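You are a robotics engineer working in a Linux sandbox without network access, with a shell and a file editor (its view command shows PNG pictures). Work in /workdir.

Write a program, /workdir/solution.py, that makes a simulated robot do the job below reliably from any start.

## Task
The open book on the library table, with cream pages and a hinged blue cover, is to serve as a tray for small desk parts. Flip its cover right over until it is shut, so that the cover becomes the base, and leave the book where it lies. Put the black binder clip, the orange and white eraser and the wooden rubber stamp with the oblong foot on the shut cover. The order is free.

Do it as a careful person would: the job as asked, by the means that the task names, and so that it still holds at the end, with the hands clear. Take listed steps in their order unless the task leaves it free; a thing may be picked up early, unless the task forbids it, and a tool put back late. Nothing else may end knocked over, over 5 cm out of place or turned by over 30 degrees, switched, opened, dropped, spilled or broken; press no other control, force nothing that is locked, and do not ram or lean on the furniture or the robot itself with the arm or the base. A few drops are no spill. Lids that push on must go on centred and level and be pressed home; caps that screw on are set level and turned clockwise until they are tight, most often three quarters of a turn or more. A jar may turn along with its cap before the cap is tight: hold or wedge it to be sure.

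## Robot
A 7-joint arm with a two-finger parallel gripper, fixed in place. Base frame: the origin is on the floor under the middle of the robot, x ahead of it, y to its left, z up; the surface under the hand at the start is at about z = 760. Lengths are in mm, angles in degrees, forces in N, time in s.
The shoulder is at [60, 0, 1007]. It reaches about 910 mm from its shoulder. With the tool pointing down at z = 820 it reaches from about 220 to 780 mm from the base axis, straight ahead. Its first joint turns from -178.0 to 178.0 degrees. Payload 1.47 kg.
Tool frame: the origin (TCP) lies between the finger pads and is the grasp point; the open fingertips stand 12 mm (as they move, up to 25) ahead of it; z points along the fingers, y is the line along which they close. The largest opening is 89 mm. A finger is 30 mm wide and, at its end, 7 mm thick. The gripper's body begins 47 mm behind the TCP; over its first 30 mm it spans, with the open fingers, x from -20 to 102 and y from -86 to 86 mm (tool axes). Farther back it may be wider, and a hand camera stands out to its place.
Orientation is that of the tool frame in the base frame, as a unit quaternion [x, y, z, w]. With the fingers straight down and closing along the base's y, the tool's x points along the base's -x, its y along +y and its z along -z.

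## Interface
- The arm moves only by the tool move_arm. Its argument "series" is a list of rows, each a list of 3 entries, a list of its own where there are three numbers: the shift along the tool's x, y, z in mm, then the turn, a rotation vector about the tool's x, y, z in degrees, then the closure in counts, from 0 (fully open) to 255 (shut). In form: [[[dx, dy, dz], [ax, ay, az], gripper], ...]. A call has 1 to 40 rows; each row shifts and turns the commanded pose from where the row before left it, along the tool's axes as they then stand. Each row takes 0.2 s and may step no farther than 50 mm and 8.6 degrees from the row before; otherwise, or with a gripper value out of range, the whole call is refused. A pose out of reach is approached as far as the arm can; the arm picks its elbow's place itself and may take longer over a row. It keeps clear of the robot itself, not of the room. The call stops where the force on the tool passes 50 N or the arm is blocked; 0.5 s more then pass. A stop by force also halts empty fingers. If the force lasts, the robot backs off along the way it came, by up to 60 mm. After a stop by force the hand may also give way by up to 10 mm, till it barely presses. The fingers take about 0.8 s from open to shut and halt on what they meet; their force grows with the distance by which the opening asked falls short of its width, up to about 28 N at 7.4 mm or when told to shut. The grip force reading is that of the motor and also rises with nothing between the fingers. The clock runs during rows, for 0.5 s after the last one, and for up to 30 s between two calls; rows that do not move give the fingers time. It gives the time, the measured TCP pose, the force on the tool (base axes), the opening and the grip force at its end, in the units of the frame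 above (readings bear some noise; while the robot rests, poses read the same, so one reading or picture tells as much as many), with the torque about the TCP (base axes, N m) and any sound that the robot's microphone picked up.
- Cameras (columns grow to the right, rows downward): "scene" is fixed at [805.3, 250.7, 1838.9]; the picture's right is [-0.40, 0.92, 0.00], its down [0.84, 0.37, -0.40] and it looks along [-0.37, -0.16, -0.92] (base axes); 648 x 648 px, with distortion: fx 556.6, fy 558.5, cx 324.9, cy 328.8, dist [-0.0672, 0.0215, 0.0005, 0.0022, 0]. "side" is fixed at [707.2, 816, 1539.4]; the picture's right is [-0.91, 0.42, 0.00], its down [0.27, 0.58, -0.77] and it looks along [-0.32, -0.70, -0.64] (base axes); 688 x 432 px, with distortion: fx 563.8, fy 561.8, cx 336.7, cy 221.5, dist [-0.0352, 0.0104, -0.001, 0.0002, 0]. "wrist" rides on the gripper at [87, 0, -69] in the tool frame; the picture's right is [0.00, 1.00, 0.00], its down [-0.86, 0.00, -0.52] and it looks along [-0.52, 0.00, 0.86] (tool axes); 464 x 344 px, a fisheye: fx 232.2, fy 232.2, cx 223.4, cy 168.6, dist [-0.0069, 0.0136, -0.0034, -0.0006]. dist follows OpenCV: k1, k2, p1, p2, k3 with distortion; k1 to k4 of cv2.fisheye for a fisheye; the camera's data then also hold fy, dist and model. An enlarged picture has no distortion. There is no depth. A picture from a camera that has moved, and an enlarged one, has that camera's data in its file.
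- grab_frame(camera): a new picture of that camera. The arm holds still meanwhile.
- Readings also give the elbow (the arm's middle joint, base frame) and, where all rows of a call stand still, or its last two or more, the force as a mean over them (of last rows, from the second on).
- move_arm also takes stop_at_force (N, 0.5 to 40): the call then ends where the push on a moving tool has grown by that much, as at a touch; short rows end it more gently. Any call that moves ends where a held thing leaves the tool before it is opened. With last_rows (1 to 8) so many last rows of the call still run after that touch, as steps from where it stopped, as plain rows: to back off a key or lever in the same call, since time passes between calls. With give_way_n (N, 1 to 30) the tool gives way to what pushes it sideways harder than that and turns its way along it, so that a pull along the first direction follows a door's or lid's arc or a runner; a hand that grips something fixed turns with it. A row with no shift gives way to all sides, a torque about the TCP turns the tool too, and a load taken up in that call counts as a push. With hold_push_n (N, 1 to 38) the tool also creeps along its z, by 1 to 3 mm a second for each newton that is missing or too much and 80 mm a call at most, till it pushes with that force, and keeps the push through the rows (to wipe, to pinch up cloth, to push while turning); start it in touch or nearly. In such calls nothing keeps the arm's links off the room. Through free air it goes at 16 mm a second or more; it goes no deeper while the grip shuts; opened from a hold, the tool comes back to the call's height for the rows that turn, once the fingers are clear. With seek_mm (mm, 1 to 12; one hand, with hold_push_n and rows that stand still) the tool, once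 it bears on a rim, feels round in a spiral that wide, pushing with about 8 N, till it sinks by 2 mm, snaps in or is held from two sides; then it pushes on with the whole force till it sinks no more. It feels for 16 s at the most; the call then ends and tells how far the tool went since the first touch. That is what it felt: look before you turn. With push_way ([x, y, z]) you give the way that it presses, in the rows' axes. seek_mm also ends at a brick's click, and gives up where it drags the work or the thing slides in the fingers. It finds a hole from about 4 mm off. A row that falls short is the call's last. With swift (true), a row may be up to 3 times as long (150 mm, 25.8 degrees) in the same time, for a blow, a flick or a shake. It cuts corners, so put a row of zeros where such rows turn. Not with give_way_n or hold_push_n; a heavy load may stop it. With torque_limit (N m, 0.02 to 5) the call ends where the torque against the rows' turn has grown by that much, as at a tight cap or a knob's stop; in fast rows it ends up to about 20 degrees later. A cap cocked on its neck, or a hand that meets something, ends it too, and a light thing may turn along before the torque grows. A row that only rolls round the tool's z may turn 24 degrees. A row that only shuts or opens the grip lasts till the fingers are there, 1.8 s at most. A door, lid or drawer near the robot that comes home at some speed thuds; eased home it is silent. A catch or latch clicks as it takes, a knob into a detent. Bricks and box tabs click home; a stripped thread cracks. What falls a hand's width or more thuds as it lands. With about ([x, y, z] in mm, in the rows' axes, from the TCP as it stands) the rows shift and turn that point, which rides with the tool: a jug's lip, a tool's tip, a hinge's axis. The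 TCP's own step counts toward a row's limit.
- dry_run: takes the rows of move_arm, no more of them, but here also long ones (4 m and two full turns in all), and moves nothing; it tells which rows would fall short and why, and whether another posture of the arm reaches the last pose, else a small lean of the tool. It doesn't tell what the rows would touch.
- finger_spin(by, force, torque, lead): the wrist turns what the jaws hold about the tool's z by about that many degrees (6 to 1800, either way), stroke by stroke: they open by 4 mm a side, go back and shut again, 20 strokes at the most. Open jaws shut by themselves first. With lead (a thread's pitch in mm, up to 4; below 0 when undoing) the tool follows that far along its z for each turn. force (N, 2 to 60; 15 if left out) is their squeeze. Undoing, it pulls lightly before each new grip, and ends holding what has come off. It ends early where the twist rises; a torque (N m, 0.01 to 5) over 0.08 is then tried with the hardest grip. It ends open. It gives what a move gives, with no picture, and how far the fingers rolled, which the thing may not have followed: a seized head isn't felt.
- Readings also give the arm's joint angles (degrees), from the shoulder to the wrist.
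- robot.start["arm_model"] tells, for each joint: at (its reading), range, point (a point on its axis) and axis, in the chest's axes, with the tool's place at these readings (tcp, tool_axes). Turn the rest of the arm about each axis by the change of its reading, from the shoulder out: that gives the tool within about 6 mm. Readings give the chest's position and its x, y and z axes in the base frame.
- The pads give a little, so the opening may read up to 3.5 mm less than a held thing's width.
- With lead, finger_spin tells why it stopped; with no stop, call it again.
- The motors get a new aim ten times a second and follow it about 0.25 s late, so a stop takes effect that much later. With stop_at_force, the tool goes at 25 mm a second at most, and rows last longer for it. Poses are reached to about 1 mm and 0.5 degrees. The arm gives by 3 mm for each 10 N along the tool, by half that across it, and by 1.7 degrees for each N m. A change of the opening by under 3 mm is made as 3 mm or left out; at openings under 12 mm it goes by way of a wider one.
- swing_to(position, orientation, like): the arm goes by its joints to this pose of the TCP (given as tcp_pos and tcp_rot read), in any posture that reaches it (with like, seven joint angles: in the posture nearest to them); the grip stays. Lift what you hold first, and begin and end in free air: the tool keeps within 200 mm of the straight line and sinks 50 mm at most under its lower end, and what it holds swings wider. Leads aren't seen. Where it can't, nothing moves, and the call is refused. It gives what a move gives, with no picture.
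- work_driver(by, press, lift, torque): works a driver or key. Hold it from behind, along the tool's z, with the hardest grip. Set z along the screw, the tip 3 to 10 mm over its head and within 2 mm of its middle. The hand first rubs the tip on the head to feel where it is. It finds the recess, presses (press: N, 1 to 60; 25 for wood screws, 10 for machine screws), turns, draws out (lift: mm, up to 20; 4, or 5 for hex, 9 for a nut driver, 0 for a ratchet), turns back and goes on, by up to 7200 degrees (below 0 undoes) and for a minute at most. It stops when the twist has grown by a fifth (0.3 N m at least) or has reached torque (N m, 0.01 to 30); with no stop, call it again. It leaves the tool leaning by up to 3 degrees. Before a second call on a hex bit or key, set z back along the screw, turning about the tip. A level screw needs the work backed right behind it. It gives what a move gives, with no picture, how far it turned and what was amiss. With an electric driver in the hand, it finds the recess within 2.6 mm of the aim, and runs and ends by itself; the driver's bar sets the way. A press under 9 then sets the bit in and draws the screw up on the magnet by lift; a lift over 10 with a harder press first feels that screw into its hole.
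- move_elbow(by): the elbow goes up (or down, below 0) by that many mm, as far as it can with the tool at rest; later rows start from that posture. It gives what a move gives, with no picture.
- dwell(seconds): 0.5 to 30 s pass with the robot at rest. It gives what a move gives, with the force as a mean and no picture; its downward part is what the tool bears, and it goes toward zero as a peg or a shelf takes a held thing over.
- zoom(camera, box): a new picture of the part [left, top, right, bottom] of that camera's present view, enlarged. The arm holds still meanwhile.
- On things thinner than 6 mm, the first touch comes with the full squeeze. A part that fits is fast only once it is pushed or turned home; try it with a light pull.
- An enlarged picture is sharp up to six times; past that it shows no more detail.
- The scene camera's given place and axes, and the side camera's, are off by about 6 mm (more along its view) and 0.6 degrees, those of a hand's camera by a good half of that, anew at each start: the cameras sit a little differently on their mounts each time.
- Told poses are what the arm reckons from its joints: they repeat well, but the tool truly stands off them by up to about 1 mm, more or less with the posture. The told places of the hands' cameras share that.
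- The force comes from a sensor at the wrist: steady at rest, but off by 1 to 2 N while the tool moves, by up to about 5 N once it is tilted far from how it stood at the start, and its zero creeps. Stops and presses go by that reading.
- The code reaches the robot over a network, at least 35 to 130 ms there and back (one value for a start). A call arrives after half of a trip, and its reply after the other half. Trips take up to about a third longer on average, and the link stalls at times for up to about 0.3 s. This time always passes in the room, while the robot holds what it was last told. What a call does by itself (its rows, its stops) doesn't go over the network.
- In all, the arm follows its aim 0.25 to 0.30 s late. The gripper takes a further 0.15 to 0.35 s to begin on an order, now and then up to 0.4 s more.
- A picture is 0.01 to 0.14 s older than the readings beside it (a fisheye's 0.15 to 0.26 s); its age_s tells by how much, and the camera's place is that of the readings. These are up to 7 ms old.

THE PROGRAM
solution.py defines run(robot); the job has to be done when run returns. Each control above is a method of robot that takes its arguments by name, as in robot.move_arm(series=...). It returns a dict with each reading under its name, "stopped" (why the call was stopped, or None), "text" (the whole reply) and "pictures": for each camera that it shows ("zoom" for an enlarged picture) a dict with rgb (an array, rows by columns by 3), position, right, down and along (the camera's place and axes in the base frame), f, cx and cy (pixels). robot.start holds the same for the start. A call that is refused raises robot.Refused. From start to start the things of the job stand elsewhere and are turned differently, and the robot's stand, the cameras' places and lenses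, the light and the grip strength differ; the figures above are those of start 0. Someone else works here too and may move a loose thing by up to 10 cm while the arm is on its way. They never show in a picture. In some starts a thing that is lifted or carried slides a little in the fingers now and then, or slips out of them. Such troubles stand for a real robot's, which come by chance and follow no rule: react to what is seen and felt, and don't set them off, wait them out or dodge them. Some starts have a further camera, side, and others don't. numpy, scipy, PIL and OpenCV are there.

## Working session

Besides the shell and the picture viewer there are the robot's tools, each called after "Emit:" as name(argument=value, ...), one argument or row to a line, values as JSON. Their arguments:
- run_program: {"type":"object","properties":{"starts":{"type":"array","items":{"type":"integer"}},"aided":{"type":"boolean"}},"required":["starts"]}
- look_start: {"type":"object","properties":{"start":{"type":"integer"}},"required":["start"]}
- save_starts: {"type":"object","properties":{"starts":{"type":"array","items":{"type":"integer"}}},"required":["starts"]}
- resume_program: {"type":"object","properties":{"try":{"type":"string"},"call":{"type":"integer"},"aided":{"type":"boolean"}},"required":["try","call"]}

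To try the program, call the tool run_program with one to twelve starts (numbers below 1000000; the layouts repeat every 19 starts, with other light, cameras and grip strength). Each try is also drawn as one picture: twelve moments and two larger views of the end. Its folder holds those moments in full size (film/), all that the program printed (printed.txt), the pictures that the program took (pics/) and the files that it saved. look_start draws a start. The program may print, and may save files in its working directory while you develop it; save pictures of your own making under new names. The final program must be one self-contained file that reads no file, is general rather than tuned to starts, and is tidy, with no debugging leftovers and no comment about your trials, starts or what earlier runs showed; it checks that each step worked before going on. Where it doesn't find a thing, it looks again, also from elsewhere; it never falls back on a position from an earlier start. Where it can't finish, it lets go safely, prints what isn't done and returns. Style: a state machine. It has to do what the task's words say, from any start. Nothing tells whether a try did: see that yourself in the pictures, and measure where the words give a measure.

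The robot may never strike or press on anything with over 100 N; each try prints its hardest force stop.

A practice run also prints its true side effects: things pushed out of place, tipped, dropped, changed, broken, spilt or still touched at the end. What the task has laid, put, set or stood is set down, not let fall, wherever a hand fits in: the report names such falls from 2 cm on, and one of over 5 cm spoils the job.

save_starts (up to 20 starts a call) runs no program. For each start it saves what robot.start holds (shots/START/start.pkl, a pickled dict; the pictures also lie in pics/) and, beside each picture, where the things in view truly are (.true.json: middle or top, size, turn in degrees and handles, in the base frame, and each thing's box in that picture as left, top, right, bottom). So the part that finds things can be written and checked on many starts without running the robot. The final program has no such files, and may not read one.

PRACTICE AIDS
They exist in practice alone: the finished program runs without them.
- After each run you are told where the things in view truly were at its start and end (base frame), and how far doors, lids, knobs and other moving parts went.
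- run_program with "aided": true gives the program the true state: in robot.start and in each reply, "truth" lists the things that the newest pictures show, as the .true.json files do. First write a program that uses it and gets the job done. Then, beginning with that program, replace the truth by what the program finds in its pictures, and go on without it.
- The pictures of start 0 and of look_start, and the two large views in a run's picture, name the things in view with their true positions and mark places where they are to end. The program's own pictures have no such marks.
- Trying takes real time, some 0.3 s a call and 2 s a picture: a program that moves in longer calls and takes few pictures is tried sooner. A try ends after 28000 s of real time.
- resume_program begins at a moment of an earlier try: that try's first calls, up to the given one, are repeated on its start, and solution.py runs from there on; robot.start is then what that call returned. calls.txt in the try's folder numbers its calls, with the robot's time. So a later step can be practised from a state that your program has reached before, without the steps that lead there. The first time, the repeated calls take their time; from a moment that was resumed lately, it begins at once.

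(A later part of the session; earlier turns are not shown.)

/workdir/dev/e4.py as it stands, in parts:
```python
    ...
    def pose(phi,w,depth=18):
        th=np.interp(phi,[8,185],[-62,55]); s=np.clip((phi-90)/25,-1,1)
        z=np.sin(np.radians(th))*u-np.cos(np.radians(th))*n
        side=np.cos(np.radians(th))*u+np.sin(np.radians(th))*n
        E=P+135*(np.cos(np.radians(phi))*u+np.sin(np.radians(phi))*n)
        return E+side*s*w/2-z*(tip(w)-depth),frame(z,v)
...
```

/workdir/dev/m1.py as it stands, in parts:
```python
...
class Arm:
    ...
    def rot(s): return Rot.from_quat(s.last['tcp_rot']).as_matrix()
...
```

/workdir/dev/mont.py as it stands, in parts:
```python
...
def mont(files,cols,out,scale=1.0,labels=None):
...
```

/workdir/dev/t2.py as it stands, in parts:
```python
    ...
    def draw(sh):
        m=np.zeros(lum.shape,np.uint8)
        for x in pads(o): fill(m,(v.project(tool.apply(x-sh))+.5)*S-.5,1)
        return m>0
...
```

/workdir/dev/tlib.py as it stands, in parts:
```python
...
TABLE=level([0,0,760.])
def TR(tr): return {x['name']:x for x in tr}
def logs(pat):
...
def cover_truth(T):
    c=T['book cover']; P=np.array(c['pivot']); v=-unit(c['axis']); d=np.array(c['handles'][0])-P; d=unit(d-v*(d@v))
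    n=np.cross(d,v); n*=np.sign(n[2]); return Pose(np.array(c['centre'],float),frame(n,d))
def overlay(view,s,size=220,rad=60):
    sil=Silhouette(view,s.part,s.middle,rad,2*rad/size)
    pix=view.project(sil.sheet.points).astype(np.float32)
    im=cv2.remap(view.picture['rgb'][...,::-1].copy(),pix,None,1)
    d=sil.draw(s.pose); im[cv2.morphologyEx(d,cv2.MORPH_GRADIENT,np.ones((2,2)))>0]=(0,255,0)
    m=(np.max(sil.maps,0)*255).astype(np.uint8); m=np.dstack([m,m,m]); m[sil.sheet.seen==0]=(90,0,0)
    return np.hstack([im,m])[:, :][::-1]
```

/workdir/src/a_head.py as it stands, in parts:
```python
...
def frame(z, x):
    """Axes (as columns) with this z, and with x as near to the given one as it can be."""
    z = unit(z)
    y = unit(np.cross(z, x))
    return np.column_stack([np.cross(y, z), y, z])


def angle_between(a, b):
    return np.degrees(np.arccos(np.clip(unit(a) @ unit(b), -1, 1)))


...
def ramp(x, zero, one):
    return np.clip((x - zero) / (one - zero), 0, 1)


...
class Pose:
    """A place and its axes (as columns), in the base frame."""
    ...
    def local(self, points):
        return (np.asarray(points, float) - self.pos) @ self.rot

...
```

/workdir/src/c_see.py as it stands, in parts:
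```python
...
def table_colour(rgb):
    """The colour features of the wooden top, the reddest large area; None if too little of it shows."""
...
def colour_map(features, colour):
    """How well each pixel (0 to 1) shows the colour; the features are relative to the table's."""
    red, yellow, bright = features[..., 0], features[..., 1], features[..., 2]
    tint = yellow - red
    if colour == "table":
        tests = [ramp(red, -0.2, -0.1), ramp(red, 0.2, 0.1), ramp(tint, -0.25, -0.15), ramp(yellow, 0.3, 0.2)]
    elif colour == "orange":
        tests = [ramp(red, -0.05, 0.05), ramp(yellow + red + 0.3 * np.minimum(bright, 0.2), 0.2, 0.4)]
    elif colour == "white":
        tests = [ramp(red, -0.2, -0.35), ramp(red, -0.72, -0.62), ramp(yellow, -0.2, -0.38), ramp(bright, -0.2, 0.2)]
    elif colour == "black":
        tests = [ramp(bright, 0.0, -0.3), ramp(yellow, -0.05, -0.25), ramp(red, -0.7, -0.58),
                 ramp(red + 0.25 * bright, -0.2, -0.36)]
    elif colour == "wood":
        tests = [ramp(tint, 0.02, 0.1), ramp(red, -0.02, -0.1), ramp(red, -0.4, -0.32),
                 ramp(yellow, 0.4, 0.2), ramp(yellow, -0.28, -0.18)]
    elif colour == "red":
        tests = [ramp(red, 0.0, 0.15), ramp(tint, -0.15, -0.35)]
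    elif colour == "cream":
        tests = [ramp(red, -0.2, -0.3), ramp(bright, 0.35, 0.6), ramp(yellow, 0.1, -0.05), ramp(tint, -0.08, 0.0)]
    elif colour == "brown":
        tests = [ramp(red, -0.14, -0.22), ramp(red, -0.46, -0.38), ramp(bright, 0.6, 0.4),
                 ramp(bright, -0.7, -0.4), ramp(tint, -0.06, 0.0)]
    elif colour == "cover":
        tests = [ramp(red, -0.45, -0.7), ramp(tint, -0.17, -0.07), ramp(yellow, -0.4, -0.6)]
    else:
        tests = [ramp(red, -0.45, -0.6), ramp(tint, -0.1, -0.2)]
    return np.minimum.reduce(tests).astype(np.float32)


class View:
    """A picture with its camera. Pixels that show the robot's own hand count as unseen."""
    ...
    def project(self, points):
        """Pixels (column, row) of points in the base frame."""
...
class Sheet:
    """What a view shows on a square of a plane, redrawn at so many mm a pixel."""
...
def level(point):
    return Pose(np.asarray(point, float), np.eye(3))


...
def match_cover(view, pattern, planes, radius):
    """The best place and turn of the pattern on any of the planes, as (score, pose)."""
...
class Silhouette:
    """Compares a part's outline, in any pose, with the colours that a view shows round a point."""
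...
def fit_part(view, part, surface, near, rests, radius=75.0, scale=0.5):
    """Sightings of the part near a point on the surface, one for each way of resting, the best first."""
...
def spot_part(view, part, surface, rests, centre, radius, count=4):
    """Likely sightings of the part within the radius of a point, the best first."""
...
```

```bash
cd /workdir && cat dev/tlib.py dev/t1.py dev/t2.py dev/mont.py dev/e6.py; ls shots/0 shots/0/pics; cat shots/0/pics/000_scene.true.json | head -c 3500
```

```text
import pickle,glob,json,sys,time
sys.path.insert(0,'/workdir/dev')
exec(''.join(open(f).read() for f in sorted(glob.glob('/workdir/src/[a-d]_*.py'))))
from mont import mont
TABLE=level([0,0,760.])
def TR(tr): return {x['name']:x for x in tr}
def logs(pat):
    for d in sorted(glob.glob(pat)):
        ref=None
        for tag,pic,tr,o,p,R in pickle.load(open(d,'rb')):
            if 'zoom' not in tag:
                r=table_colour(pic['rgb'])
                if r is not None: ref=r
                else: print('noref',d,tag)
            yield d.split('/')[-2],tag,(lambda pic=pic,ref=ref,o=o,p=p,R=R,tag=tag: View(pic,ref,[] if tag=='scene' else [Pose(p,R).apply(x) for x in hand_pieces(o)])),TR(tr)
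def cover_truth(T):
    c=T['book cover']; P=np.array(c['pivot']); v=-unit(c['axis']); d=np.array(c['handles'][0])-P; d=unit(d-v*(d@v))
    n=np.cross(d,v); n*=np.sign(n[2]); return Pose(np.array(c['centre'],float),frame(n,d))
def overlay(view,s,size=220,rad=60):
    sil=Silhouette(view,s.part,s.middle,rad,2*rad/size)
    pix=view.project(sil.sheet.points).astype(np.float32)
    im=cv2.remap(view.picture['rgb'][...,::-1].copy(),pix,None,1)
    d=sil.draw(s.pose); im[cv2.morphologyEx(d,cv2.MORPH_GRADIENT,np.ones((2,2)))>0]=(0,255,0)
    m=(np.max(sil.maps,0)*255).astype(np.uint8); m=np.dstack([m,m,m]); m[sil.sheet.seen==0]=(90,0,0)
    return np.hstack([im,m])[:, :][::-1]
from tlib import *
for d,tag,mk,T in logs('/workdir/runs/0*/log.pkl'):
    if tag not in('open zoom','shut zoom','end zoom') or 'book cover' not in T: continue
    v=mk(); t=cover_truth(T); op=T['book cover']['now']>90; t0=time.time()
    if op and tag!='open zoom': continue
    sc,g=match_cover(v,OPEN_PATTERN if op else SHUT_PATTERN,[level([*t.pos[:2],z]) for z in (790,820,850,880,910)],100)
    q,p=fit_cover(v,'cream' if op else 'cover',g)
    print(d,tag[:4],f'{sc:.2f} {g.pos[2]:.0f} q{q:.2f}',np.round(t.local(p.pos),1),np.round(Rotation.from_matrix(t.rot.T@p.rot).as_euler('xyz',degrees=True),1),f'{time.time()-t0:.1f}s')
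from tlib import *
def pads(o):
    t=fingertip(o)
    return [np.array([(x,s*y,t-z) for y in(o/2,o/2+6.5) for x,z in((-12,0),(12,0),(-15,3),(15,3),(-15,38),(15,38))]) for s in(-1,1)]
def calib(pics,tool,o):
    pic=dict(pics[0]); v=View(pic,np.zeros(3))
    lum=np.max([np.log(p['rgb'].max(2)+6.) for p in pics],0).astype(np.float32)
    S=4; lum=cv2.resize(lum,None,fx=S,fy=S,interpolation=cv2.INTER_LINEAR)
    def draw(sh):
        m=np.zeros(lum.shape,np.uint8)
        for x in pads(o): fill(m,(v.project(tool.apply(x-sh))+.5)*S-.5,1)
        return m>0
    m=draw(np.zeros(3)); dark=np.percentile(lum[m],25)
    votes=1-2*ramp(lum-dark,.2,.7); cut=int(v.project(tool.apply([15,o/2,-20]))[1]*S); votes[cut:]=0
    x,y,w,h=cv2.boundingRect(m.astype(np.uint8)); roi=np.s_[y-30*S:cut,x-25*S:x+w+25*S]
    sh,top=climb(lambda s:float(votes[roi][draw(s)[roi]].sum()),np.zeros(3),(3,3,3),5)
    m=draw(sh)[roi]; return sh,top/m.sum(),(votes[roi]>0).sum()/m.sum()
E=[]
for d in sorted(glob.glob('../runs/0*/log.pkl')):
    L=pickle.load(open(d,'rb'))
    if L[0][0]!='open': continue
    F=[l for l in L if 'zoom' not in l[0] and l[0]!='scene' and l[3]>88]
    tag,pic,tr,o,p,R=F[0]; tool=Pose(p,R); t0=time.time()
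    sh,q,q2=calib([l[1] for l in F[:6]],tool,88.8)
    v=View(L[1][1],table_colour(pic['rgb'])); t=cover_truth(TR(L[1][2])); _,f=fit_cover(v,'cream',t)
    e=(t.pos-f.pos)@R; E.append(np.r_[e,e-sh]); print(d[8:19],np.round(sh,1),np.round(e,1),np.round(e-sh,1),round(q,2),round(q2,2),round(time.time()-t0,1))
print(np.round(np.mean(E,0),1),np.round(np.std(E,0),1))
import sys,cv2,numpy as np
def mont(files,cols,out,scale=1.0,labels=None):
    ims=[cv2.imread(f) if isinstance(f,str) else f for f in files]
    ims=[cv2.resize(i,None,fx=scale,fy=scale,interpolation=cv2.INTER_AREA if scale<1 else cv2.INTER_CUBIC) for i in ims]
    h=max(i.shape[0] for i in ims);w=max(i.shape[1] for i in ims)
    rows=(len(ims)+cols-1)//cols
    M=np.zeros((rows*h,cols*w,3),np.uint8)
    for k,i in enumerate(ims):
        r,c=divmod(k,cols);M[r*h:r*h+i.shape[0],c*w:c*w+i.shape[1]]=i
        if labels: cv2.putText(M,str(labels[k]),(c*w+5,r*h+22),0,0.7,(0,255,255),2)
    cv2.imwrite(out,M)
def run(robot):
    a=Arm(robot); T=truth(robot.start); rng=np.random.default_rng(int(robot.start['tcp_pos'][0]*10))
    P,u,v,n=book_of(T); B=np.column_stack([u,v,n]); C=P+67*u
    unwind(a); a.go(*view_pose(P,340)); T.update(snap(robot,a,'open',P,200))
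    spots=[C+u*170+v*20,C+u*290-v*30,C+u*230+v*50]
    for name,spot in zip(('eraser','binder clip','rubber stamp'),spots):
        obst=[(C-60*n,B,np.array([80,100,62]))]+[(np.array(T[k]['centre']),turn(UP,T[k]['yaw']),np.array(T[k]['size'])/2) for k in('eraser','binder clip','rubber stamp') if k!=name]
        for i in range(2):
            cost,p,R,w,gap,pitch,lean=plan(name,T[name],obst); hov=p-R[:,2]*90
            a.follow([(hov+UP*90-outward(p)*30,R),(hov,R)]); a.jaw(w+28); r=a.go(p,R); T.update(truth(r))
            r=a.jaw(0); T.update(truth(r))
            if r['opening']>10: break
            a.jaw(89); a.go(hov)
        Q=rolled(spot,-UP,rng.uniform(-90,90)); Q=turn(rng.normal(size=3)*[1,1,0],rng.uniform(10,50))@Q
        spot=np.r_[spot[:2],rng.uniform(900,980)]
        a.follow([(hov,R),(np.r_[hov[:2]*.9,960],R),(spot,Q)]); a.jaw(89); r=robot.dwell(seconds=1.5)
        a.go(*view_pose(np.r_[spot[:2],770],330,25)); T.update(snap(robot,a,'scene',cam='scene')); T.update(snap(robot,a,'far0 '+name))
        c=np.array(T[name]['centre']); print(name,np.round(c-spot)[:2],c[2],T[name]['yaw'],T[name]['tilt'],T[name]['size'])
        if c[2]<750: continue
        snap(robot,a,'far '+name,c,130)
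        for k in range(2):
            R=rolled(c,-UP+.2*outward(c),rng.uniform(-20,20)+(k*2-1)*70); a.go(c+UP*20-R[:,2]*130,R); snap(robot,a,'hover '+name,c,65)
        a.go(a.pos+UP*60)
    pickle.dump(LOG,open('log.pkl','wb'))
shots/0:
pics
start.pkl

shots/0/pics:
000_scene.json
000_scene.png
000_scene.true.json
000_side.json
000_side.png
000_side.true.json
000_wrist.json
000_wrist.png
000_wrist.true.json
{"time_s": 0.0, "things": [{"name": "book cover", "centre": [390.0, 375.0, 883.0], "handles": [[343.0, 420.0, 879.0]], "moves": "turns", "axis": [-0.69, -0.7, 0.2], "pivot": [438.0, 328.0, 886.0], "now": 185.0, "shut_open": [0.0, 185.0], "box": [427, 311, 537, 440]}, {"name": "binder clip", "centre": [745.0, -38.0, 768.0], "size": [32.0, 53.0, 17.0], "yaw": -167.0, "tilt": 0, "foot_top_z": [760.0, 777.0], "box": [186, 465, 215, 486]}, {"name": "eraser", "centre": [626.0, -43.0, 766.0], "size": [62.0, 22.0, 12.0], "yaw": -17.0, "tilt": 0, "foot_top_z": [760.0, 772.0], "box": [211, 401, 241, 432]}, {"name": "rubber stamp", "centre": [763.0, -211.0, 799.0], "size": [62.0, 32.0, 78.0], "yaw": 118.0, "tilt": 0, "foot_top_z": [760.0, 838.0], "handles": [[763.0, -211.0, 821.0]], "box": [98, 430, 134, 454]}, {"name": "book", "centre": [481.0, 281.0, 870.0], "size": [135.0, 200.0, 23.0], "yaw": -45.0, "tilt": 12, "foot_top_z": [837.0, 903.0], "box": [356, 335, 472, 468]}, {"name": "lid", "centre": [443.0, 267.0, 848.0], "size": [202.0, 202.0, 34.0], "yaw": -45.0, "tilt": 0, "foot_top_z": [831.0, 865.0], "handles": [[443.0, 267.0, 860.0]], "box": [358, 333, 425, 428]}, {"name": "biscuit tin", "centre": [443.0, 267.0, 802.0], "size": [196.0, 196.0, 85.0], "yaw": -45.0, "tilt": 0, "foot_top_z": [760.0, 845.0], "box": [357, 390, 387, 440]}]}
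```

View /workdir/start0/pics/000_scene.png

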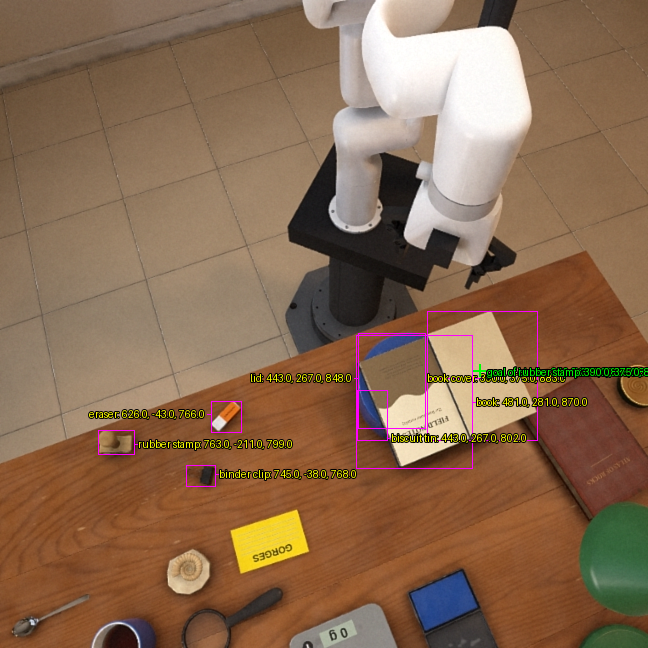

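```bash
cd /workdir/dev && cat >> tlib.py <<'EOF'
def part_truth(part,T):
    t=T.get(part.name)
    if t is None: return None
    return np.array(t['centre'],float),t['yaw']+(90 if part is CLIP else 0),t['tilt']
def starts():
    for k in range(19):
        s=pickle.load(open(f'/workdir/shots/{k}/start.pkl','rb')); T={}
        for c in('wrist','side','scene'):
            T.update(TR(json.load(open(f'/workdir/shots/{k}/pics/000_{c}.true.json'))['things']))
        yield k,s,T
def yaw_of(s): return np.degrees(np.arctan2(s.pose.rot[1,0],s.pose.rot[0,0]))
def wrap(a,m=360): return (a+m/2)%m-m/2
EOF
cat > t3.py <<'EOF'
from tlib import *
ims=[];lab=[]
for k,s,T in starts():
    out=[]
    for cam in sys.argv[1:]:
        pic=s['pictures'][cam]; ref=table_colour(pic['rgb']); v=View(pic,ref); t0=time.time()
        t=cover_truth(T)
        sc,g=match_cover(v,OPEN_PATTERN,[level([500,100,z]) for z in (790,850,910)],550)
        out.append(f'cover {sc:.2f} {np.round(t.local(g.pos))} {angle_between(g.rot[:,0],t.rot[:,0]):.0f} {time.time()-t0:.1f}s')
        for part in PARTS:
            c,yaw,_=part_truth(part,T)
            f=spot_part(v,part,TABLE,['upright'],np.array([500,0,760.]),600)
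            out.append(part.name[:6]+' '+' '.join(f'{x.quality:.2f}/{np.linalg.norm((x.middle-c)[:2]):.0f}' for x in f[:3]))
    print(k,' | '.join(out),f'{time.time()-t0:.1f}s')
EOF
python t3.py scene
```

```text
0 cover 0.92 [ 20.   4. -33.] 3 0.3s | eraser 0.82/1 | binder 0.70/3 0.64/244 0.58/339 | rubber 0.85/3 0.85/3 0.52/269 0.6s
1 cover 0.94 [  7.  -7. -32.] 3 0.3s | eraser 0.74/11 | binder 0.77/9 0.63/304 0.62/333 | rubber 0.90/9 0.55/365 0.36/105 0.6s
2 cover 0.94 [  9.   7. -35.] 3 0.3s | eraser 0.81/7 | binder 0.68/27 0.63/316 0.42/621 | rubber 0.94/8 0.60/84 0.57/401 0.6s
3 cover 0.90 [ 71. -30. -85.] 3 0.3s | eraser 0.80/14 | binder 0.67/34 0.61/316 0.52/476 | rubber 0.84/13 0.45/181 0.36/519 0.6s
4 cover 0.92 [ 29.   6. -33.] 3 0.3s | eraser 0.76/8 | binder 0.77/34 0.63/188 0.48/203 | rubber 0.91/4 0.63/76 0.53/493 0.6s
5 cover 0.91 [ 19.  10. -35.] 3 0.3s | eraser 0.83/3 | binder 0.73/27 0.62/366 0.57/333 | rubber 0.90/7 0.54/160 0.41/577 0.6s
6 cover 0.90 [ 33. -48. -84.] 3 0.3s | eraser 0.77/15 | binder 0.75/13 0.61/402 0.44/385 | rubber 0.79/20 0.26/113 0.25/484 0.6s
7 cover 0.94 [ 11. -33. -88.] 3 0.3s | eraser 0.75/8 | binder 0.66/35 0.64/289 0.60/403 | rubber 0.84/8 0.84/7 0.57/258 0.6s
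8 cover 0.94 [  8.   0. -33.] 3 0.3s | eraser 0.80/7 | binder 0.77/6 0.51/365 0.41/352 | rubber 0.78/5 0.77/5 0.43/298 0.6s
9 cover 0.92 [  8.  -0. -33.] 3 0.3s | eraser 0.80/5 | binder 0.65/20 0.62/286 0.33/844 | rubber 0.85/7 0.43/262 0.31/259 0.6s
10 cover 0.94 [ 12.  -2. -33.] 3 0.3s | eraser 0.73/9 | binder 0.69/8 0.64/395 0.37/630 | rubber 0.83/4 0.82/4 0.63/134 0.6s
11 cover 0.94 [-10. -18. -31.] 3 0.3s | eraser 0.85/15 | binder 0.70/39 0.45/373 0.37/173 | rubber 0.89/14 0.89/13 0.55/370 0.6s
12 cover 0.93 [ 33. -33. -87.] 3 0.3s | eraser 0.84/5 | binder 0.67/655 0.61/399 0.50/130 | rubber 0.92/2 0.54/362 0.50/113 0.6s
13 cover 0.94 [  1.  -0. -34.] 3 0.3s | eraser 0.78/4 | binder 0.70/32 0.67/401 0.49/380 | rubber 0.85/3 0.84/3 0.53/271 0.6s
14 cover 0.93 [ -2.  -4. -33.] 3 0.3s | eraser 0.69/8 | binder 0.69/32 0.63/325 0.54/604 | rubber 0.78/3 0.78/4 0.34/212 0.6s
15 cover 0.92 [-11. -46. -86.] 3 0.3s | eraser 0.78/6 | binder 0.72/36 0.62/359 0.47/624 | rubber 0.76/8 0.76/8 0.75/8 0.6s
16 cover 0.93 [ 12.  -4. -32.] 3 0.3s | eraser 0.81/4 | binder 0.76/30 0.64/386 0.64/387 | rubber 0.88/3 0.56/121 0.54/117 0.6s
17 cover 0.91 [ 18.  18. -36.] 3 0.3s | eraser 0.76/15 | binder 0.80/13 0.62/323 0.54/167 | rubber 0.91/15 0.65/312 0.53/215 0.6s
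18 cover 0.93 [ -6.  -0. -34.] 3 0.3s | eraser 0.79/7 | binder 0.83/38 0.65/616 0.64/382 | rubber 0.79/12 0.78/12 0.36/242 0.6s
```

```bash
cd /workdir && for f in runs/00[5-8]*/lines.txt; do echo $f; grep -E "^(shut|carry|near)" $f | awk '{print $1,$2,$3,$4,$5,$10, ($0 ~ /left the tool/ ? "SLIP":"")}' | tr '\n' ';' | cut -c1-700; echo; done | grep -B1 SLIP | cut -c1-700
```

```text
runs/006_start1/lines.txt
shut 39.9 [485.7, 113.3, 787.1] 21.8 ;carry 44.4 [433.3, 362.5, 989.5] 21.8 ;near 47.2 [422.3, 356.5, 932.4] 21.8 ;shut 69.0 [750.9, -12.9, 786.4] 32.0 ;carry 71.4 [679.6, 109.1, 928.3] 0.0 SLIP;shut 89.4 [663.5, 81.3, 785.9] 32.0 ;carry 94.6 [513.3, 423.9, 967.0] 32.0 ;near 97.3 [501.5, 417.6, 909.9] 32.0 ;shut 121.0 [520.7, 260.1, 825.9] 30.0 ;carry 126.7 [473.3, 402.2, 1016.0] 30.0 ;near 129.4 [464.0, 395.2, 960.1] 30.0 ;
--
runs/006_start4/lines.txt
shut 43.2 [670.7, -48.6, 786.4] 22.1 ;carry 47.0 [527.1, 146.5, 990.4] 0.0 SLIP;shut 63.6 [536.5, 131.9, 786.0] 22.1 ;carry 69.7 [433.9, 286.8, 987.4] 22.1 ;near 72.4 [423.8, 282.0, 930.6] 22.1 ;shut 95.7 [657.0, 162.2, 786.3] 31.9 ;carry 102.6 [514.9, 347.5, 966.3] 31.9 ;near 105.3 [504.3, 343.1, 910.9] 31.9 ;shut 127.7 [813.9, -0.7, 825.5] 31.3 ;carry 132.7 [476.6, 328.0, 1015.0] 31.3 ;near 135.4 [464.6, 322.2, 959.6] 31.3 ;
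```

```bash
cd /workdir/dev && cat > t4.py <<'EOF'
from tlib import *
pat,tagsel,name=sys.argv[1:4]; part=[p for p in PARTS if name in p.name][0]
rests=list(part.rests) if len(sys.argv)>4 else ['upright']
ims=[];lab=[];rng=np.random.default_rng(0)
for d,tag,mk,T in logs(f'/workdir/runs/{pat}/log.pkl'):
    if tag!=f'{tagsel} {part.name} zoom' or part.name not in T: continue
    v=mk(); c,yaw,tilt=part_truth(part,T); t0=time.time()
    f=fit_part(v,part,TABLE,c+rng.normal(size=3)*[6,6,0],rests)
    s=f[0]
    print(d,tilt,s.rest,f'q{s.quality:.2f} g{s.gain:.0f}',np.round((s.middle-c)[:2],1),f'{wrap(yaw_of(s)-yaw,180 if part is STAMP else 360):.0f}',[(x.rest[:4],round(x.gain)) for x in f[1:3]],f'{time.time()-t0:.1f}s')
    ims.append(overlay(v,s,180,55 if part is STAMP else 42)); lab.append(d[4:])
mont(ims[:24],4,'m.png')
EOF
python t4.py '00[5-8]*' hover clip
```

```text
005_start5 0 upright q0.85 g843 [-2.  -2.6] -1 [] 0.0s
006_start1 0 upright q0.80 g799 [ 2.2 -2.4] 0 [] 0.0s
006_start1 97 upright q0.65 g348 [-14.   10.2] -1 [] 0.0s
006_start2 0 upright q0.87 g870 [1.4 6.4] 0 [] 0.0s
006_start3 0 upright q0.68 g519 [-3.1 -0.3] -2 [] 0.0s
noref /workdir/runs/006_start4/log.pkl in
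006_start4 0 upright q0.63 g363 [-4.8 -2.3] -9 [] 0.0s
006_start6 0 upright q0.77 g747 [-1.8  4.7] -1 [] 0.0s
006_start7 0 upright q0.67 g421 [-1.3 -4.5] -3 [] 0.0s
006_start8 0 upright q0.91 g921 [-2.7 -1.8] -1 [] 0.0s
006_start9 0 upright q0.90 g840 [1.9 1.4] -1 [] 0.0s
noref /workdir/runs/008_start13/log.pkl binder clip
```

View /workdir/dev/m.png

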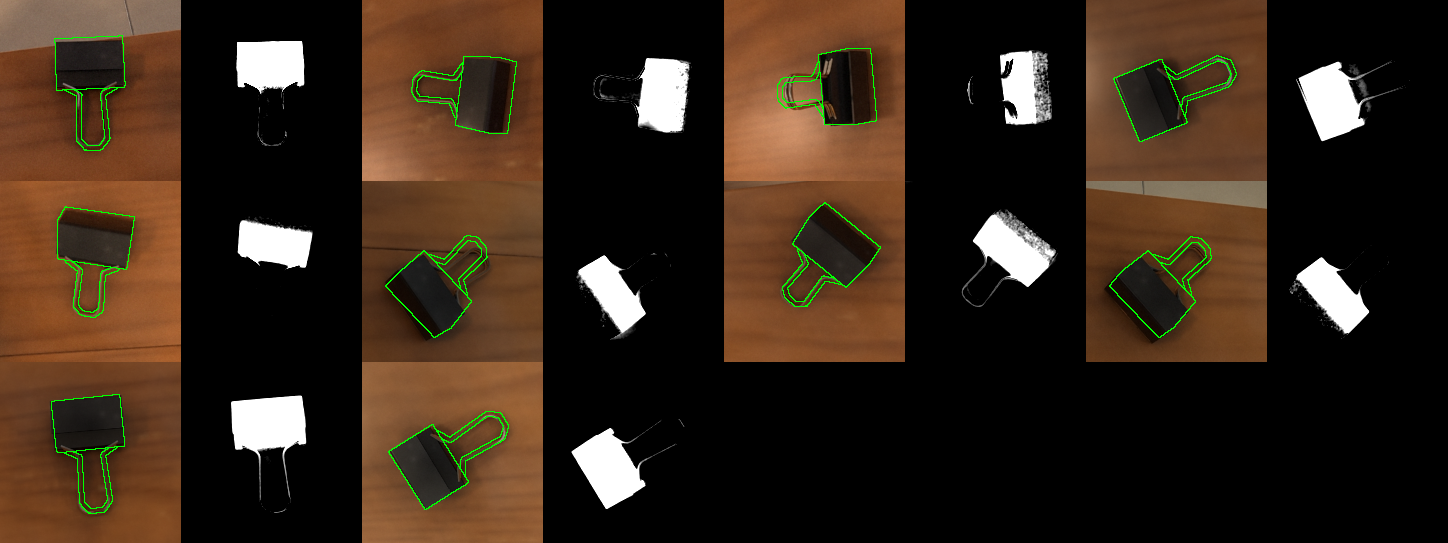

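```bash
cd /workdir/dev && cat > t5.py <<'EOF'
from tlib import *
part=CLIP
for d,tag,mk,T in logs(f'/workdir/runs/0*/log.pkl'):
    if tag!=f'hover {part.name} zoom' or part.name not in T: continue
    v=mk(); c,yaw,tilt=part_truth(part,T)
    s=fit_part(v,part,TABLE,c,list(part.rests))[0]
    sil=Silhouette(v,part,s.middle,60,.5); im=sil.draw(s.pose); body=cv2.erode((im==1).astype(np.uint8),np.ones((7,7)))>0
    miss=body&(sil.maps[0]<.5); F=sil.sheet.features
    out=(cv2.dilate(im,np.ones((9,9)))==0)&(sil.sheet.seen>0)
    print(d,round(miss.sum()/body.sum(),2),np.round(np.median(F[miss],0),2) if miss.any() else '',np.round(np.percentile(F[miss][:,2],90),2) if miss.any() else '','out',np.round(np.percentile(F[out][:,2],[.5,3]),2),'top',np.round(np.median(F[body&~miss],0),2))
EOF
python t5.py; python t4.py '00[5-8]*' hover eraser all; cp m.png m0.png;  python t4.py '00[5-8]*' hover stamp all; python -c "
import cv2,numpy as np
cv2.imwrite('m.png',np.vstack([cv2.imread('m0.png'),cv2.imread('m.png')]))"
```

```text
005_start5 0.03 [-0.35 -0.4   0.01] 0.37 out [-0.42 -0.24] top [-0.4  -0.5  -0.71]
006_start1 0.08 [ 0.06 -0.08 -1.18] -0.89 out [-0.54 -0.39] top [-0.34 -0.43 -0.77]
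006_start1 0.19 [-0.02 -0.12 -1.32] 0.01 out [-0.5  -0.17] top [-0.28 -0.42 -1.38]
006_start2 0.01 [-0.25 -0.31 -0.12] -0.02 out [-0.32 -0.19] top [-0.37 -0.4  -0.69]
006_start3 0.0   out [-0.96 -0.61] top [-0.38 -0.47 -0.63]
noref /workdir/runs/006_start4/log.pkl in
006_start4 0.05 [-0.04 -0.09 -0.49] -0.22 out [-1.51 -0.47] top [-0.4  -0.45 -0.82]
006_start6 0.1 [-0.   -0.12 -1.56] -1.51 out [-0.57 -0.44] top [-0.34 -0.44 -0.94]
006_start7 0.02 [-0.03 -0.08 -0.58] -0.43 out [-1.48 -0.49] top [-0.39 -0.46 -0.97]
006_start8 0.0 [-0.16 -0.33 -0.35] -0.07 out [-0.6  -0.39] top [-0.39 -0.5  -0.93]
006_start9 0.0   out [-0.34 -0.18] top [-0.37 -0.44 -0.74]
noref /workdir/runs/008_start13/log.pkl binder clip
010_start21 0.17 [-0.35 -0.38  0.08] 0.69 out [-0.5  -0.09] top [-0.37 -0.44 -1.92]
010_start21 0.15 [-0.28 -0.35 -0.04] 0.44 out [-0.57 -0.23] top [-0.4  -0.5  -1.61]
010_start22 0.06 [-0.04 -0.15 -0.46] -0.36 out [-2.12 -1.11] top [-0.39 -0.47 -0.54]
010_start22 0.03 [-0.04 -0.15 -0.61] -0.55 out [-2.1  -1.23] top [-0.38 -0.47 -0.69]
010_start23 0.14 [-0.25 -0.15 -0.12] 0.18 out [-0.76 -0.32] top [-0.37 -0.48 -1.78]
010_start23 0.13 [-0.13 -0.15 -0.35] 0.01 out [-0.47 -0.27] top [-0.38 -0.51 -1.95]
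010_start25 0.0 [-0.07 -0.15 -0.35] -0.27 out [-1.12 -0.38] top [-0.4  -0.48 -1.02]
010_start25 0.0 [-0.18 -0.26 -0.69] -0.26 out [-0.41 -0.25] top [-0.39 -0.49 -1.02]
010_start29 0.02 [-0.04 -0.08 -0.27] -0.15 out [-0.71 -0.45] top [-0.38 -0.45 -0.7 ]
010_start29 0.01 [-0.34 -0.38 -0.06] 0.02 out [-0.55 -0.47] top [-0.36 -0.42 -0.59]
010_start32 0.01 [-0.09 -0.22 -0.6 ] -0.47 out [-0.48 -0.29] top [-0.4  -0.49 -0.82]
010_start32 0.08 [ 0.05  0.05 -0.67] -0.48 out [-0.39 -0.16] top [-0.35 -0.46 -0.59]
005_start5 0 upright q0.81 g1144 [-1.4 -0. ] 0 [('bare', 678), ('left', 613)] 0.1s
006_start1 0 upright q0.85 g1306 [2.4 0. ] 0 [('bare', 843), ('left', 763)] 0.1s
006_start2 0 upright q0.93 g1503 [-2.4  5.1] 2 [('left', 1404), ('righ', 1404)] 0.1s
006_start3 0 upright q0.91 g1691 [-1.3 -1.6] 1 [('left', 1512), ('righ', 1512)] 0.1s
noref /workdir/runs/006_start4/log.pkl in
006_start4 0 upright q0.88 g1394 [-1.5  2.1] 0 [('left', 826), ('righ', 826)] 0.1s
006_start4 0 upright q0.88 g1390 [-1.2  2.5] -0 [('left', 828), ('righ', 828)] 0.1s
006_start6 0 upright q0.89 g1372 [-4.6  2.1] 0 [('bare', 764), ('left', 732)] 0.1s
006_start7 0 upright q0.94 g1659 [0.2 1.3] 2 [('left', 1234), ('righ', 1234)] 0.1s
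006_start7 0 upright q0.94 g1672 [-0.   0.6] -1 [('left', 1240), ('righ', 1240)] 0.1s
006_start8 0 upright q0.95 g1681 [-2.8 -2.7] -0 [('left', 966), ('righ', 966)] 0.1s
006_start8 0 upright q0.88 g1599 [-2.   1.4] -2 [('left', 1443), ('righ', 1443)] 0.1s
006_start9 0 upright q0.93 g1693 [2.  1.1] 1 [('left', 1331), ('righ', 1331)] 0.1s
noref /workdir/runs/008_start13/log.pkl binder clip
005_start5 0 upright q0.93 g1785 [-2.   0.2] 0 [('shor', 1023), ('long', 630)] 0.1s
006_start1 0 upright q0.78 g1633 [ 0.2 -1.4] -5 [('long', 958), ('shor', 946)] 0.1s
006_start2 0 upright q0.97 g1864 [-2.   4.4] 0 [('shor', 1050), ('long', 695)] 0.1s
006_start3 0 upright q0.84 g1800 [-2.6  2.2] 0 [('shor', 1181), ('long', 1042)] 0.1s
noref /workdir/runs/006_start4/log.pkl in
006_start4 0 upright q0.98 g2046 [3.  0.3] 0 [('shor', 1208), ('long', 818)] 0.1s
006_start6 0 upright q0.94 g2210 [-4.5 -0.5] 0 [('shor', 1184), ('long', 1133)] 0.1s
006_start7 0 upright q0.91 g2408 [0.1 0.3] -2 [('long', 1260), ('shor', 1043)] 0.1s
006_start8 0 upright q0.92 g2293 [-3.1  0.8] 2 [('long', 1497), ('shor', 1416)] 0.1s
006_start9 0 upright q0.85 g1990 [-1.9  2.8] 2 [('long', 1173), ('shor', 1063)] 0.1s
noref /workdir/runs/008_start13/log.pkl binder clipTraceback (most recent call last):
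  File "<string>", line 3, in <module>
    cv2.imwrite('m.png',np.vstack([cv2.imread('m0.png'),cv2.imread('m.png')]))
                        ~~~~~~~~~^^^^^^^^^^^^^^^^^^^^^^^^^^^^^^^^^^^^^^^^^^^^
    return _nx.concatenate(arrs, 0, dtype=dtype, casting=casting)
           ~~~~~~~~~~~~~~~^^^^^^^^^^^^^^^^^^^^^^^^^^^^^^^^^^^^^^^
ValueError: all the input array dimensions except for the concatenation axis must match exactly, but along dimension 1, the array at index 0 has size 1448 and the array at index 1 has size 1432
```

View /workdir/dev/m.png

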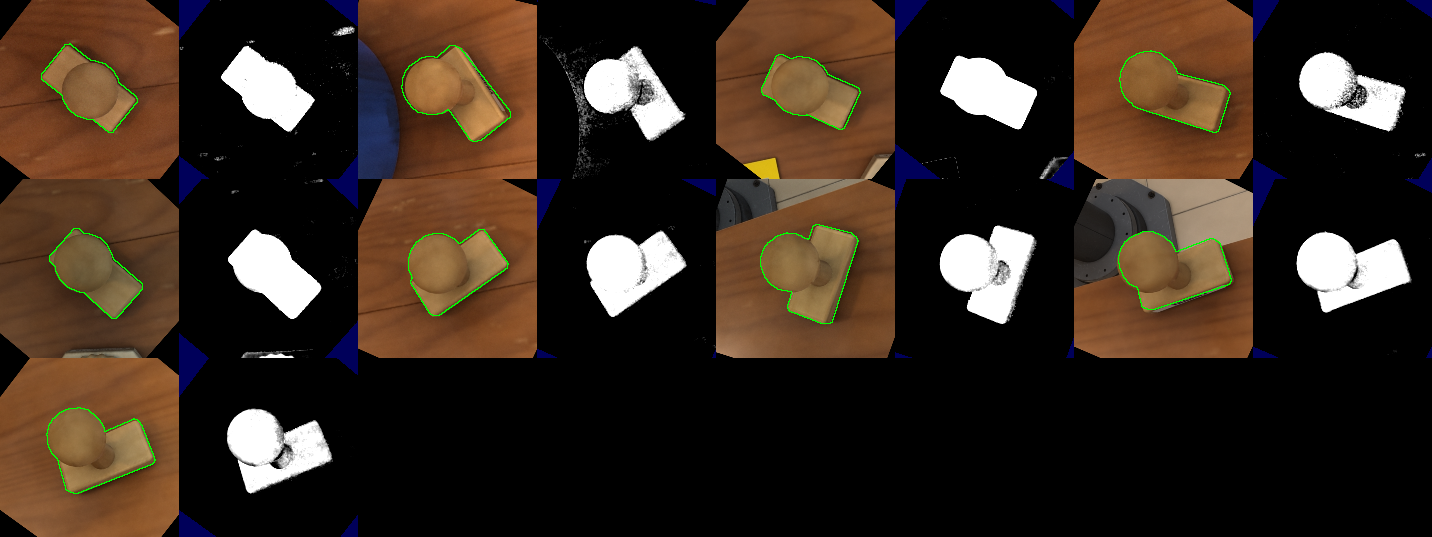

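```bash
cd /workdir && python - <<'EOF'
s=open('src/c_see.py').read()
s=s.replace('''        tests = [ramp(bright, 0.0, -0.3), ramp(yellow, -0.05, -0.25), ramp(red, -0.7, -0.58),
                 ramp(red + 0.25 * bright, -0.2, -0.36)]''','''        grey = np.minimum(ramp(yellow, -0.05, -0.25), ramp(red + 0.25 * bright, -0.2, -0.36))
        tests = [ramp(bright, 0.0, -0.3), ramp(red, -0.7, -0.58), np.maximum(grey, ramp(bright, -0.75, -1.1))]''')
open('src/c_see.py','w').write(s)
EOF
cd dev; python t4.py '010*' hover stamp all; python t4.py '0*' hover clip all
```

```text
010_start21 89 long side q0.80 g2231 [-3.6 -2.1] 0 [('shor', 1956), ('upri', 1286)] 0.1s
010_start21 89 long side q0.92 g2582 [0.8 7.2] 0 [('shor', 1153), ('upri', 801)] 0.1s
010_start22 89 long side q0.67 g1483 [0.9 2.4] 0 [('upri', 585), ('shor', 428)] 0.1s
010_start22 89 long side q0.63 g1286 [ 1.9 -2.1] 0 [('shor', 1106), ('upri', 835)] 0.1s
010_start23 107 short side q0.76 g1852 [-0.5 -2.6] -18 [('long', 676), ('upri', 379)] 0.1s
010_start23 107 short side q0.83 g1916 [-0.7  1.9] -18 [('long', 1456), ('upri', 1046)] 0.1s
010_start25 108 short side q0.78 g1665 [-0.5  0.9] 0 [('upri', 1135), ('long', 894)] 0.1s
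010_start25 108 short side q0.94 g2616 [-1.6 -1.6] 0 [('upri', 837), ('long', 726)] 0.1s
010_start29 89 long side q0.66 g1490 [-0.7 -1.4] -0 [('shor', 632), ('upri', 611)] 0.1s
010_start29 89 long side q0.66 g1484 [1.1 2.6] -0 [('shor', 1360), ('upri', 861)] 0.1s
010_start32 89 long side q0.66 g1452 [-2.4  4.2] -0 [('shor', 1308), ('upri', 864)] 0.1s
010_start32 89 long side q0.70 g1637 [3.  0.4] -0 [('upri', 539), ('shor', 442)] 0.1s
005_start5 0 upright q0.87 g874 [-1.1 -1.9] -1 [('upsi', 788), ('back', 641)] 0.1s
006_start1 0 upright q0.86 g916 [ 2.2 -2.4] 0 [('upsi', 833), ('back', 790)] 0.1s
006_start1 97 back q0.81 g668 [-3.   0.5] 8 [('upri', 580), ('upsi', 525)] 0.1s
006_start2 0 upright q0.90 g938 [1.7 5.5] 0 [('upsi', 828), ('back', 654)] 0.1s
006_start3 0 upright q0.81 g741 [-3.1 -0.3] -2 [('upsi', 658), ('back', 649)] 0.1s
noref /workdir/runs/006_start4/log.pkl in
006_start4 0 upright q0.92 g966 [-2.6  1.3] 0 [('upsi', 899), ('back', 802)] 0.1s
006_start6 0 upright q0.92 g1033 [-1.8  4.7] -1 [('upsi', 956), ('back', 841)] 0.1s
006_start7 0 upright q0.92 g949 [-1.5  0. ] -2 [('upsi', 886), ('back', 804)] 0.1s
006_start8 0 upright q0.89 g963 [-2.4 -1.5] -1 [('upsi', 895), ('back', 656)] 0.1s
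006_start9 0 upright q0.93 g897 [2.2 1. ] -1 [('upsi', 838), ('back', 648)] 0.1s
noref /workdir/runs/008_start13/log.pkl binder clip
010_start21 97 back q0.76 g374 [-2. -2.] 1 [('righ', 293), ('left', 279)] 0.1s
010_start21 97 back q0.82 g400 [ 2.9 10.8] -179 [('left', 263), ('righ', 258)] 0.1s
010_start22 173 upright q0.71 g916 [-13.8  68.6] -156 [('upsi', 910), ('back', 799)] 0.1s
010_start22 173 upright q0.58 g976 [ 1.9 -1.4] 174 [('upsi', 962), ('back', 799)] 0.1s
010_start23 97 back q0.70 g467 [ 4.9 -6.8] -10 [('left', 339), ('righ', 332)] 0.1s
010_start23 97 back q0.78 g405 [-2.1  4.3] 179 [('left', 339), ('righ', 329)] 0.1s
010_start25 166 upright q0.89 g968 [0.3 0.9] 180 [('upsi', 887), ('back', 694)] 0.1s
010_start25 166 upright q0.92 g961 [-0.9 -1.6] 180 [('upsi', 917), ('back', 682)] 0.1s
010_start29 0 upright q0.72 g636 [-1.4 -0. ] 3 [('back', 633), ('upsi', 570)] 0.1s
010_start29 0 upright q0.85 g874 [-0.6  1.8] 0 [('upsi', 803), ('back', 599)] 0.1s
010_start32 0 upright q0.87 g919 [-2.2  3.3] 0 [('upsi', 883), ('righ', 612)] 0.1s
010_start32 0 upright q0.82 g845 [ 4.  -0.5] 0 [('upsi', 739), ('back', 647)] 0.1s
```

View /workdir/dev/m.png

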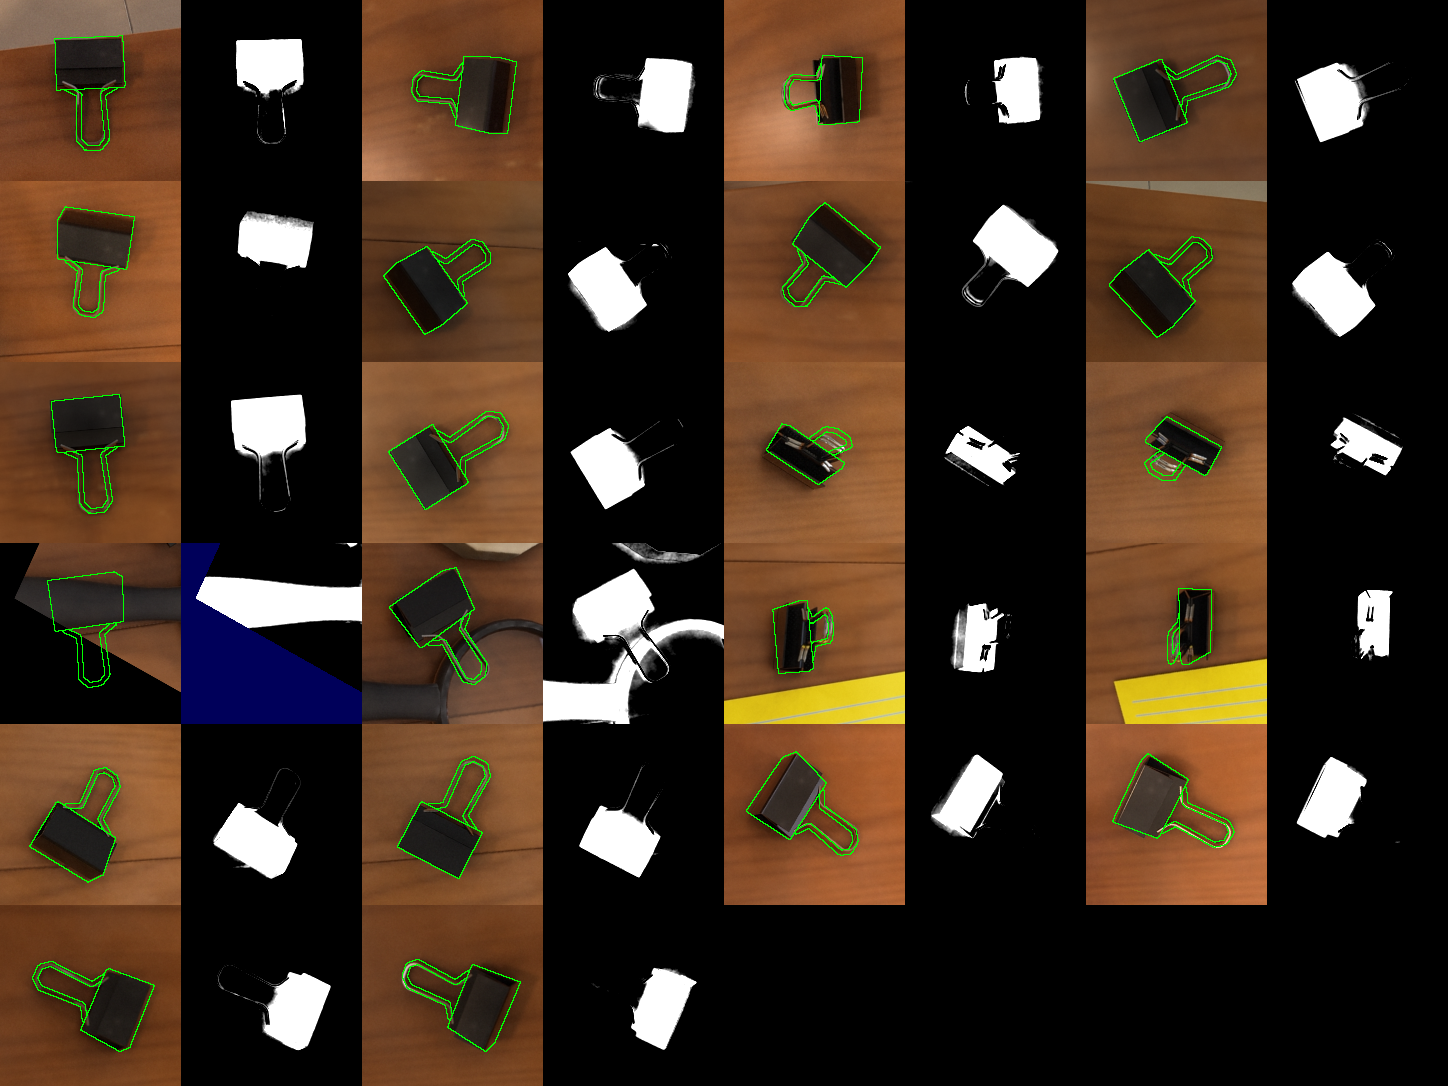

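```bash
cd /workdir/dev && cat > t6.py <<'EOF'
from tlib import *
part=CLIP; ims=[];lab=[]
for d,tag,mk,T in logs(f'/workdir/runs/010_start[23][259]/log.pkl'):
    if tag not in(f'hover {part.name} zoom',) or part.name not in T: continue
    v=mk(); c,yaw,tilt=part_truth(part,T)
    sh=Sheet(v,Pose(c,frame(c-v.eye,[0,1,0])),36,.2); pix=v.project(sh.points).astype(np.float32)
    im=cv2.remap(v.picture['rgb'][...,::-1].copy(),pix,None,cv2.INTER_CUBIC); im=(255*(im/255.)**.5).astype(np.uint8)
    ims.append(im); lab.append(f'{d[9:]} {tilt}')
mont(ims,4,'m.png',1,lab)
EOF
python t6.py; ls ../runs/009_start0/ ../runs/008_start13; cat e5.py
```

```text
../runs/008_start13:
calls.txt
film
film.png
log.pkl
pics
printed.txt
solution.py

../runs/009_start0/:
calls.txt
film
film.png
log.pkl
pics
printed.txt
solution.py
def run(robot):
    a=Arm(robot); T=truth(robot.start)
    p,R=view_pose(np.array(T['eraser']['centre']),340)
    unwind(a); a.go(p,R)
    for name in('binder clip','rubber stamp'):
        t=T[name]; c=np.array(t['centre']); ax=turn(UP,t['yaw'])
        for d in(ax[:,0],-ax[:,0],ax[:,1],-ax[:,1]):
            R=frame(-UP+1.2*d,-UP); p=c-d*170-R@[87,0,-69]; p[2]=828
            if stretch(p,R)>636 or abs(roll_of(p,R))>168 or d@outward(c)<0.5: continue
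            a.follow([(np.r_[a.pos[:2],930],a.rot),(np.r_[p[:2],930],R),(p,R)])
            print(name,np.round(a.pos-p)); snap(robot,a,name,c,55)
    pickle.dump(LOG,open('log.pkl','wb'))
```

View /workdir/dev/m.png

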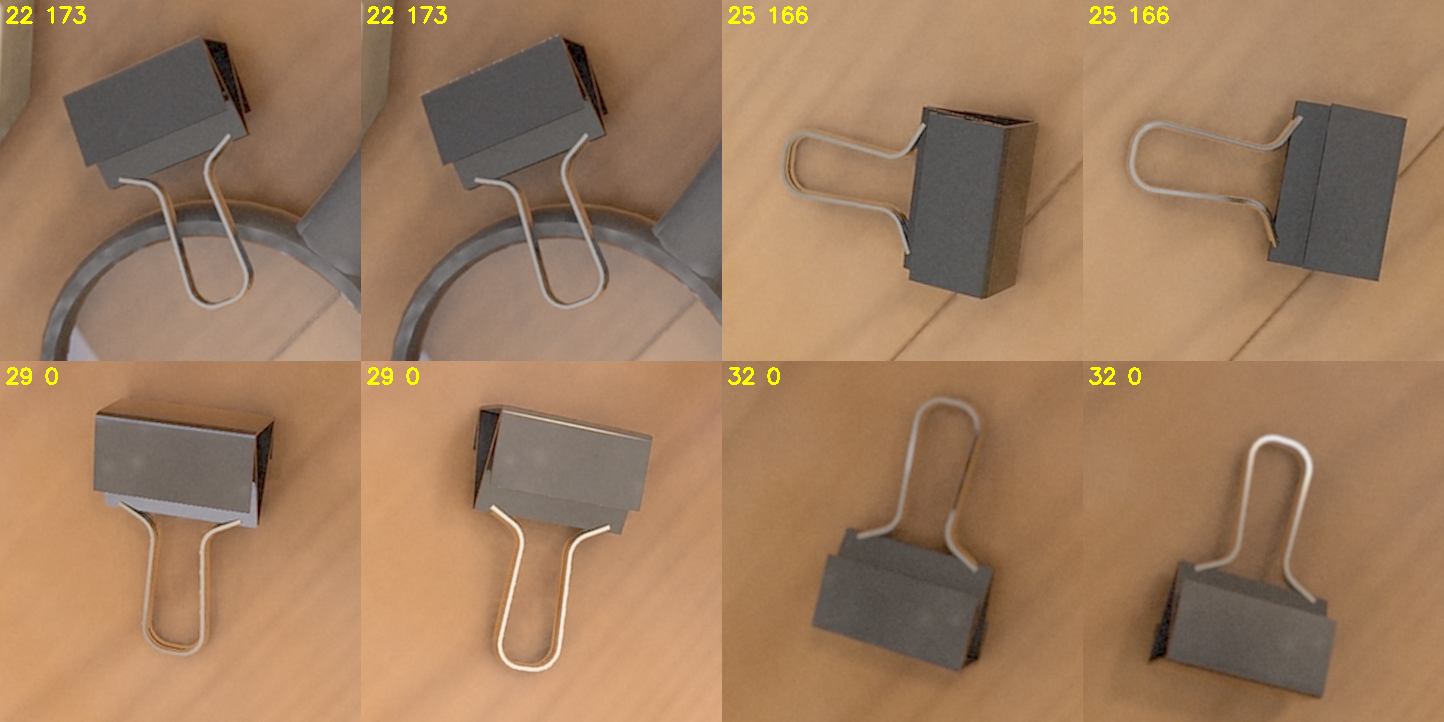

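```bash
cd /workdir
cd dev && cat > t7.py <<'EOF'
from tlib import *
ims=[];lab=[]
for k,s,T in starts():
    pic=s['pictures']['scene']; v=View(pic,table_colour(pic['rgb']))
    sh=Sheet(v,level([600,100,760]),560,4.); pix=v.project(sh.points).astype(np.float32)
    im=cv2.remap(pic['rgb'][...,::-1].copy(),pix,None,1)
    cv2.circle(im,(int((60-600)/4+140),int(-100/4+140)),200,(0,255,0),1)
    ims.append(np.ascontiguousarray(im.transpose(1,0,2)[::-1,::-1])); lab.append(k)
mont(ims,5,'m.png',1,lab)
EOF
python t7.py
```

```text
(no output)
```

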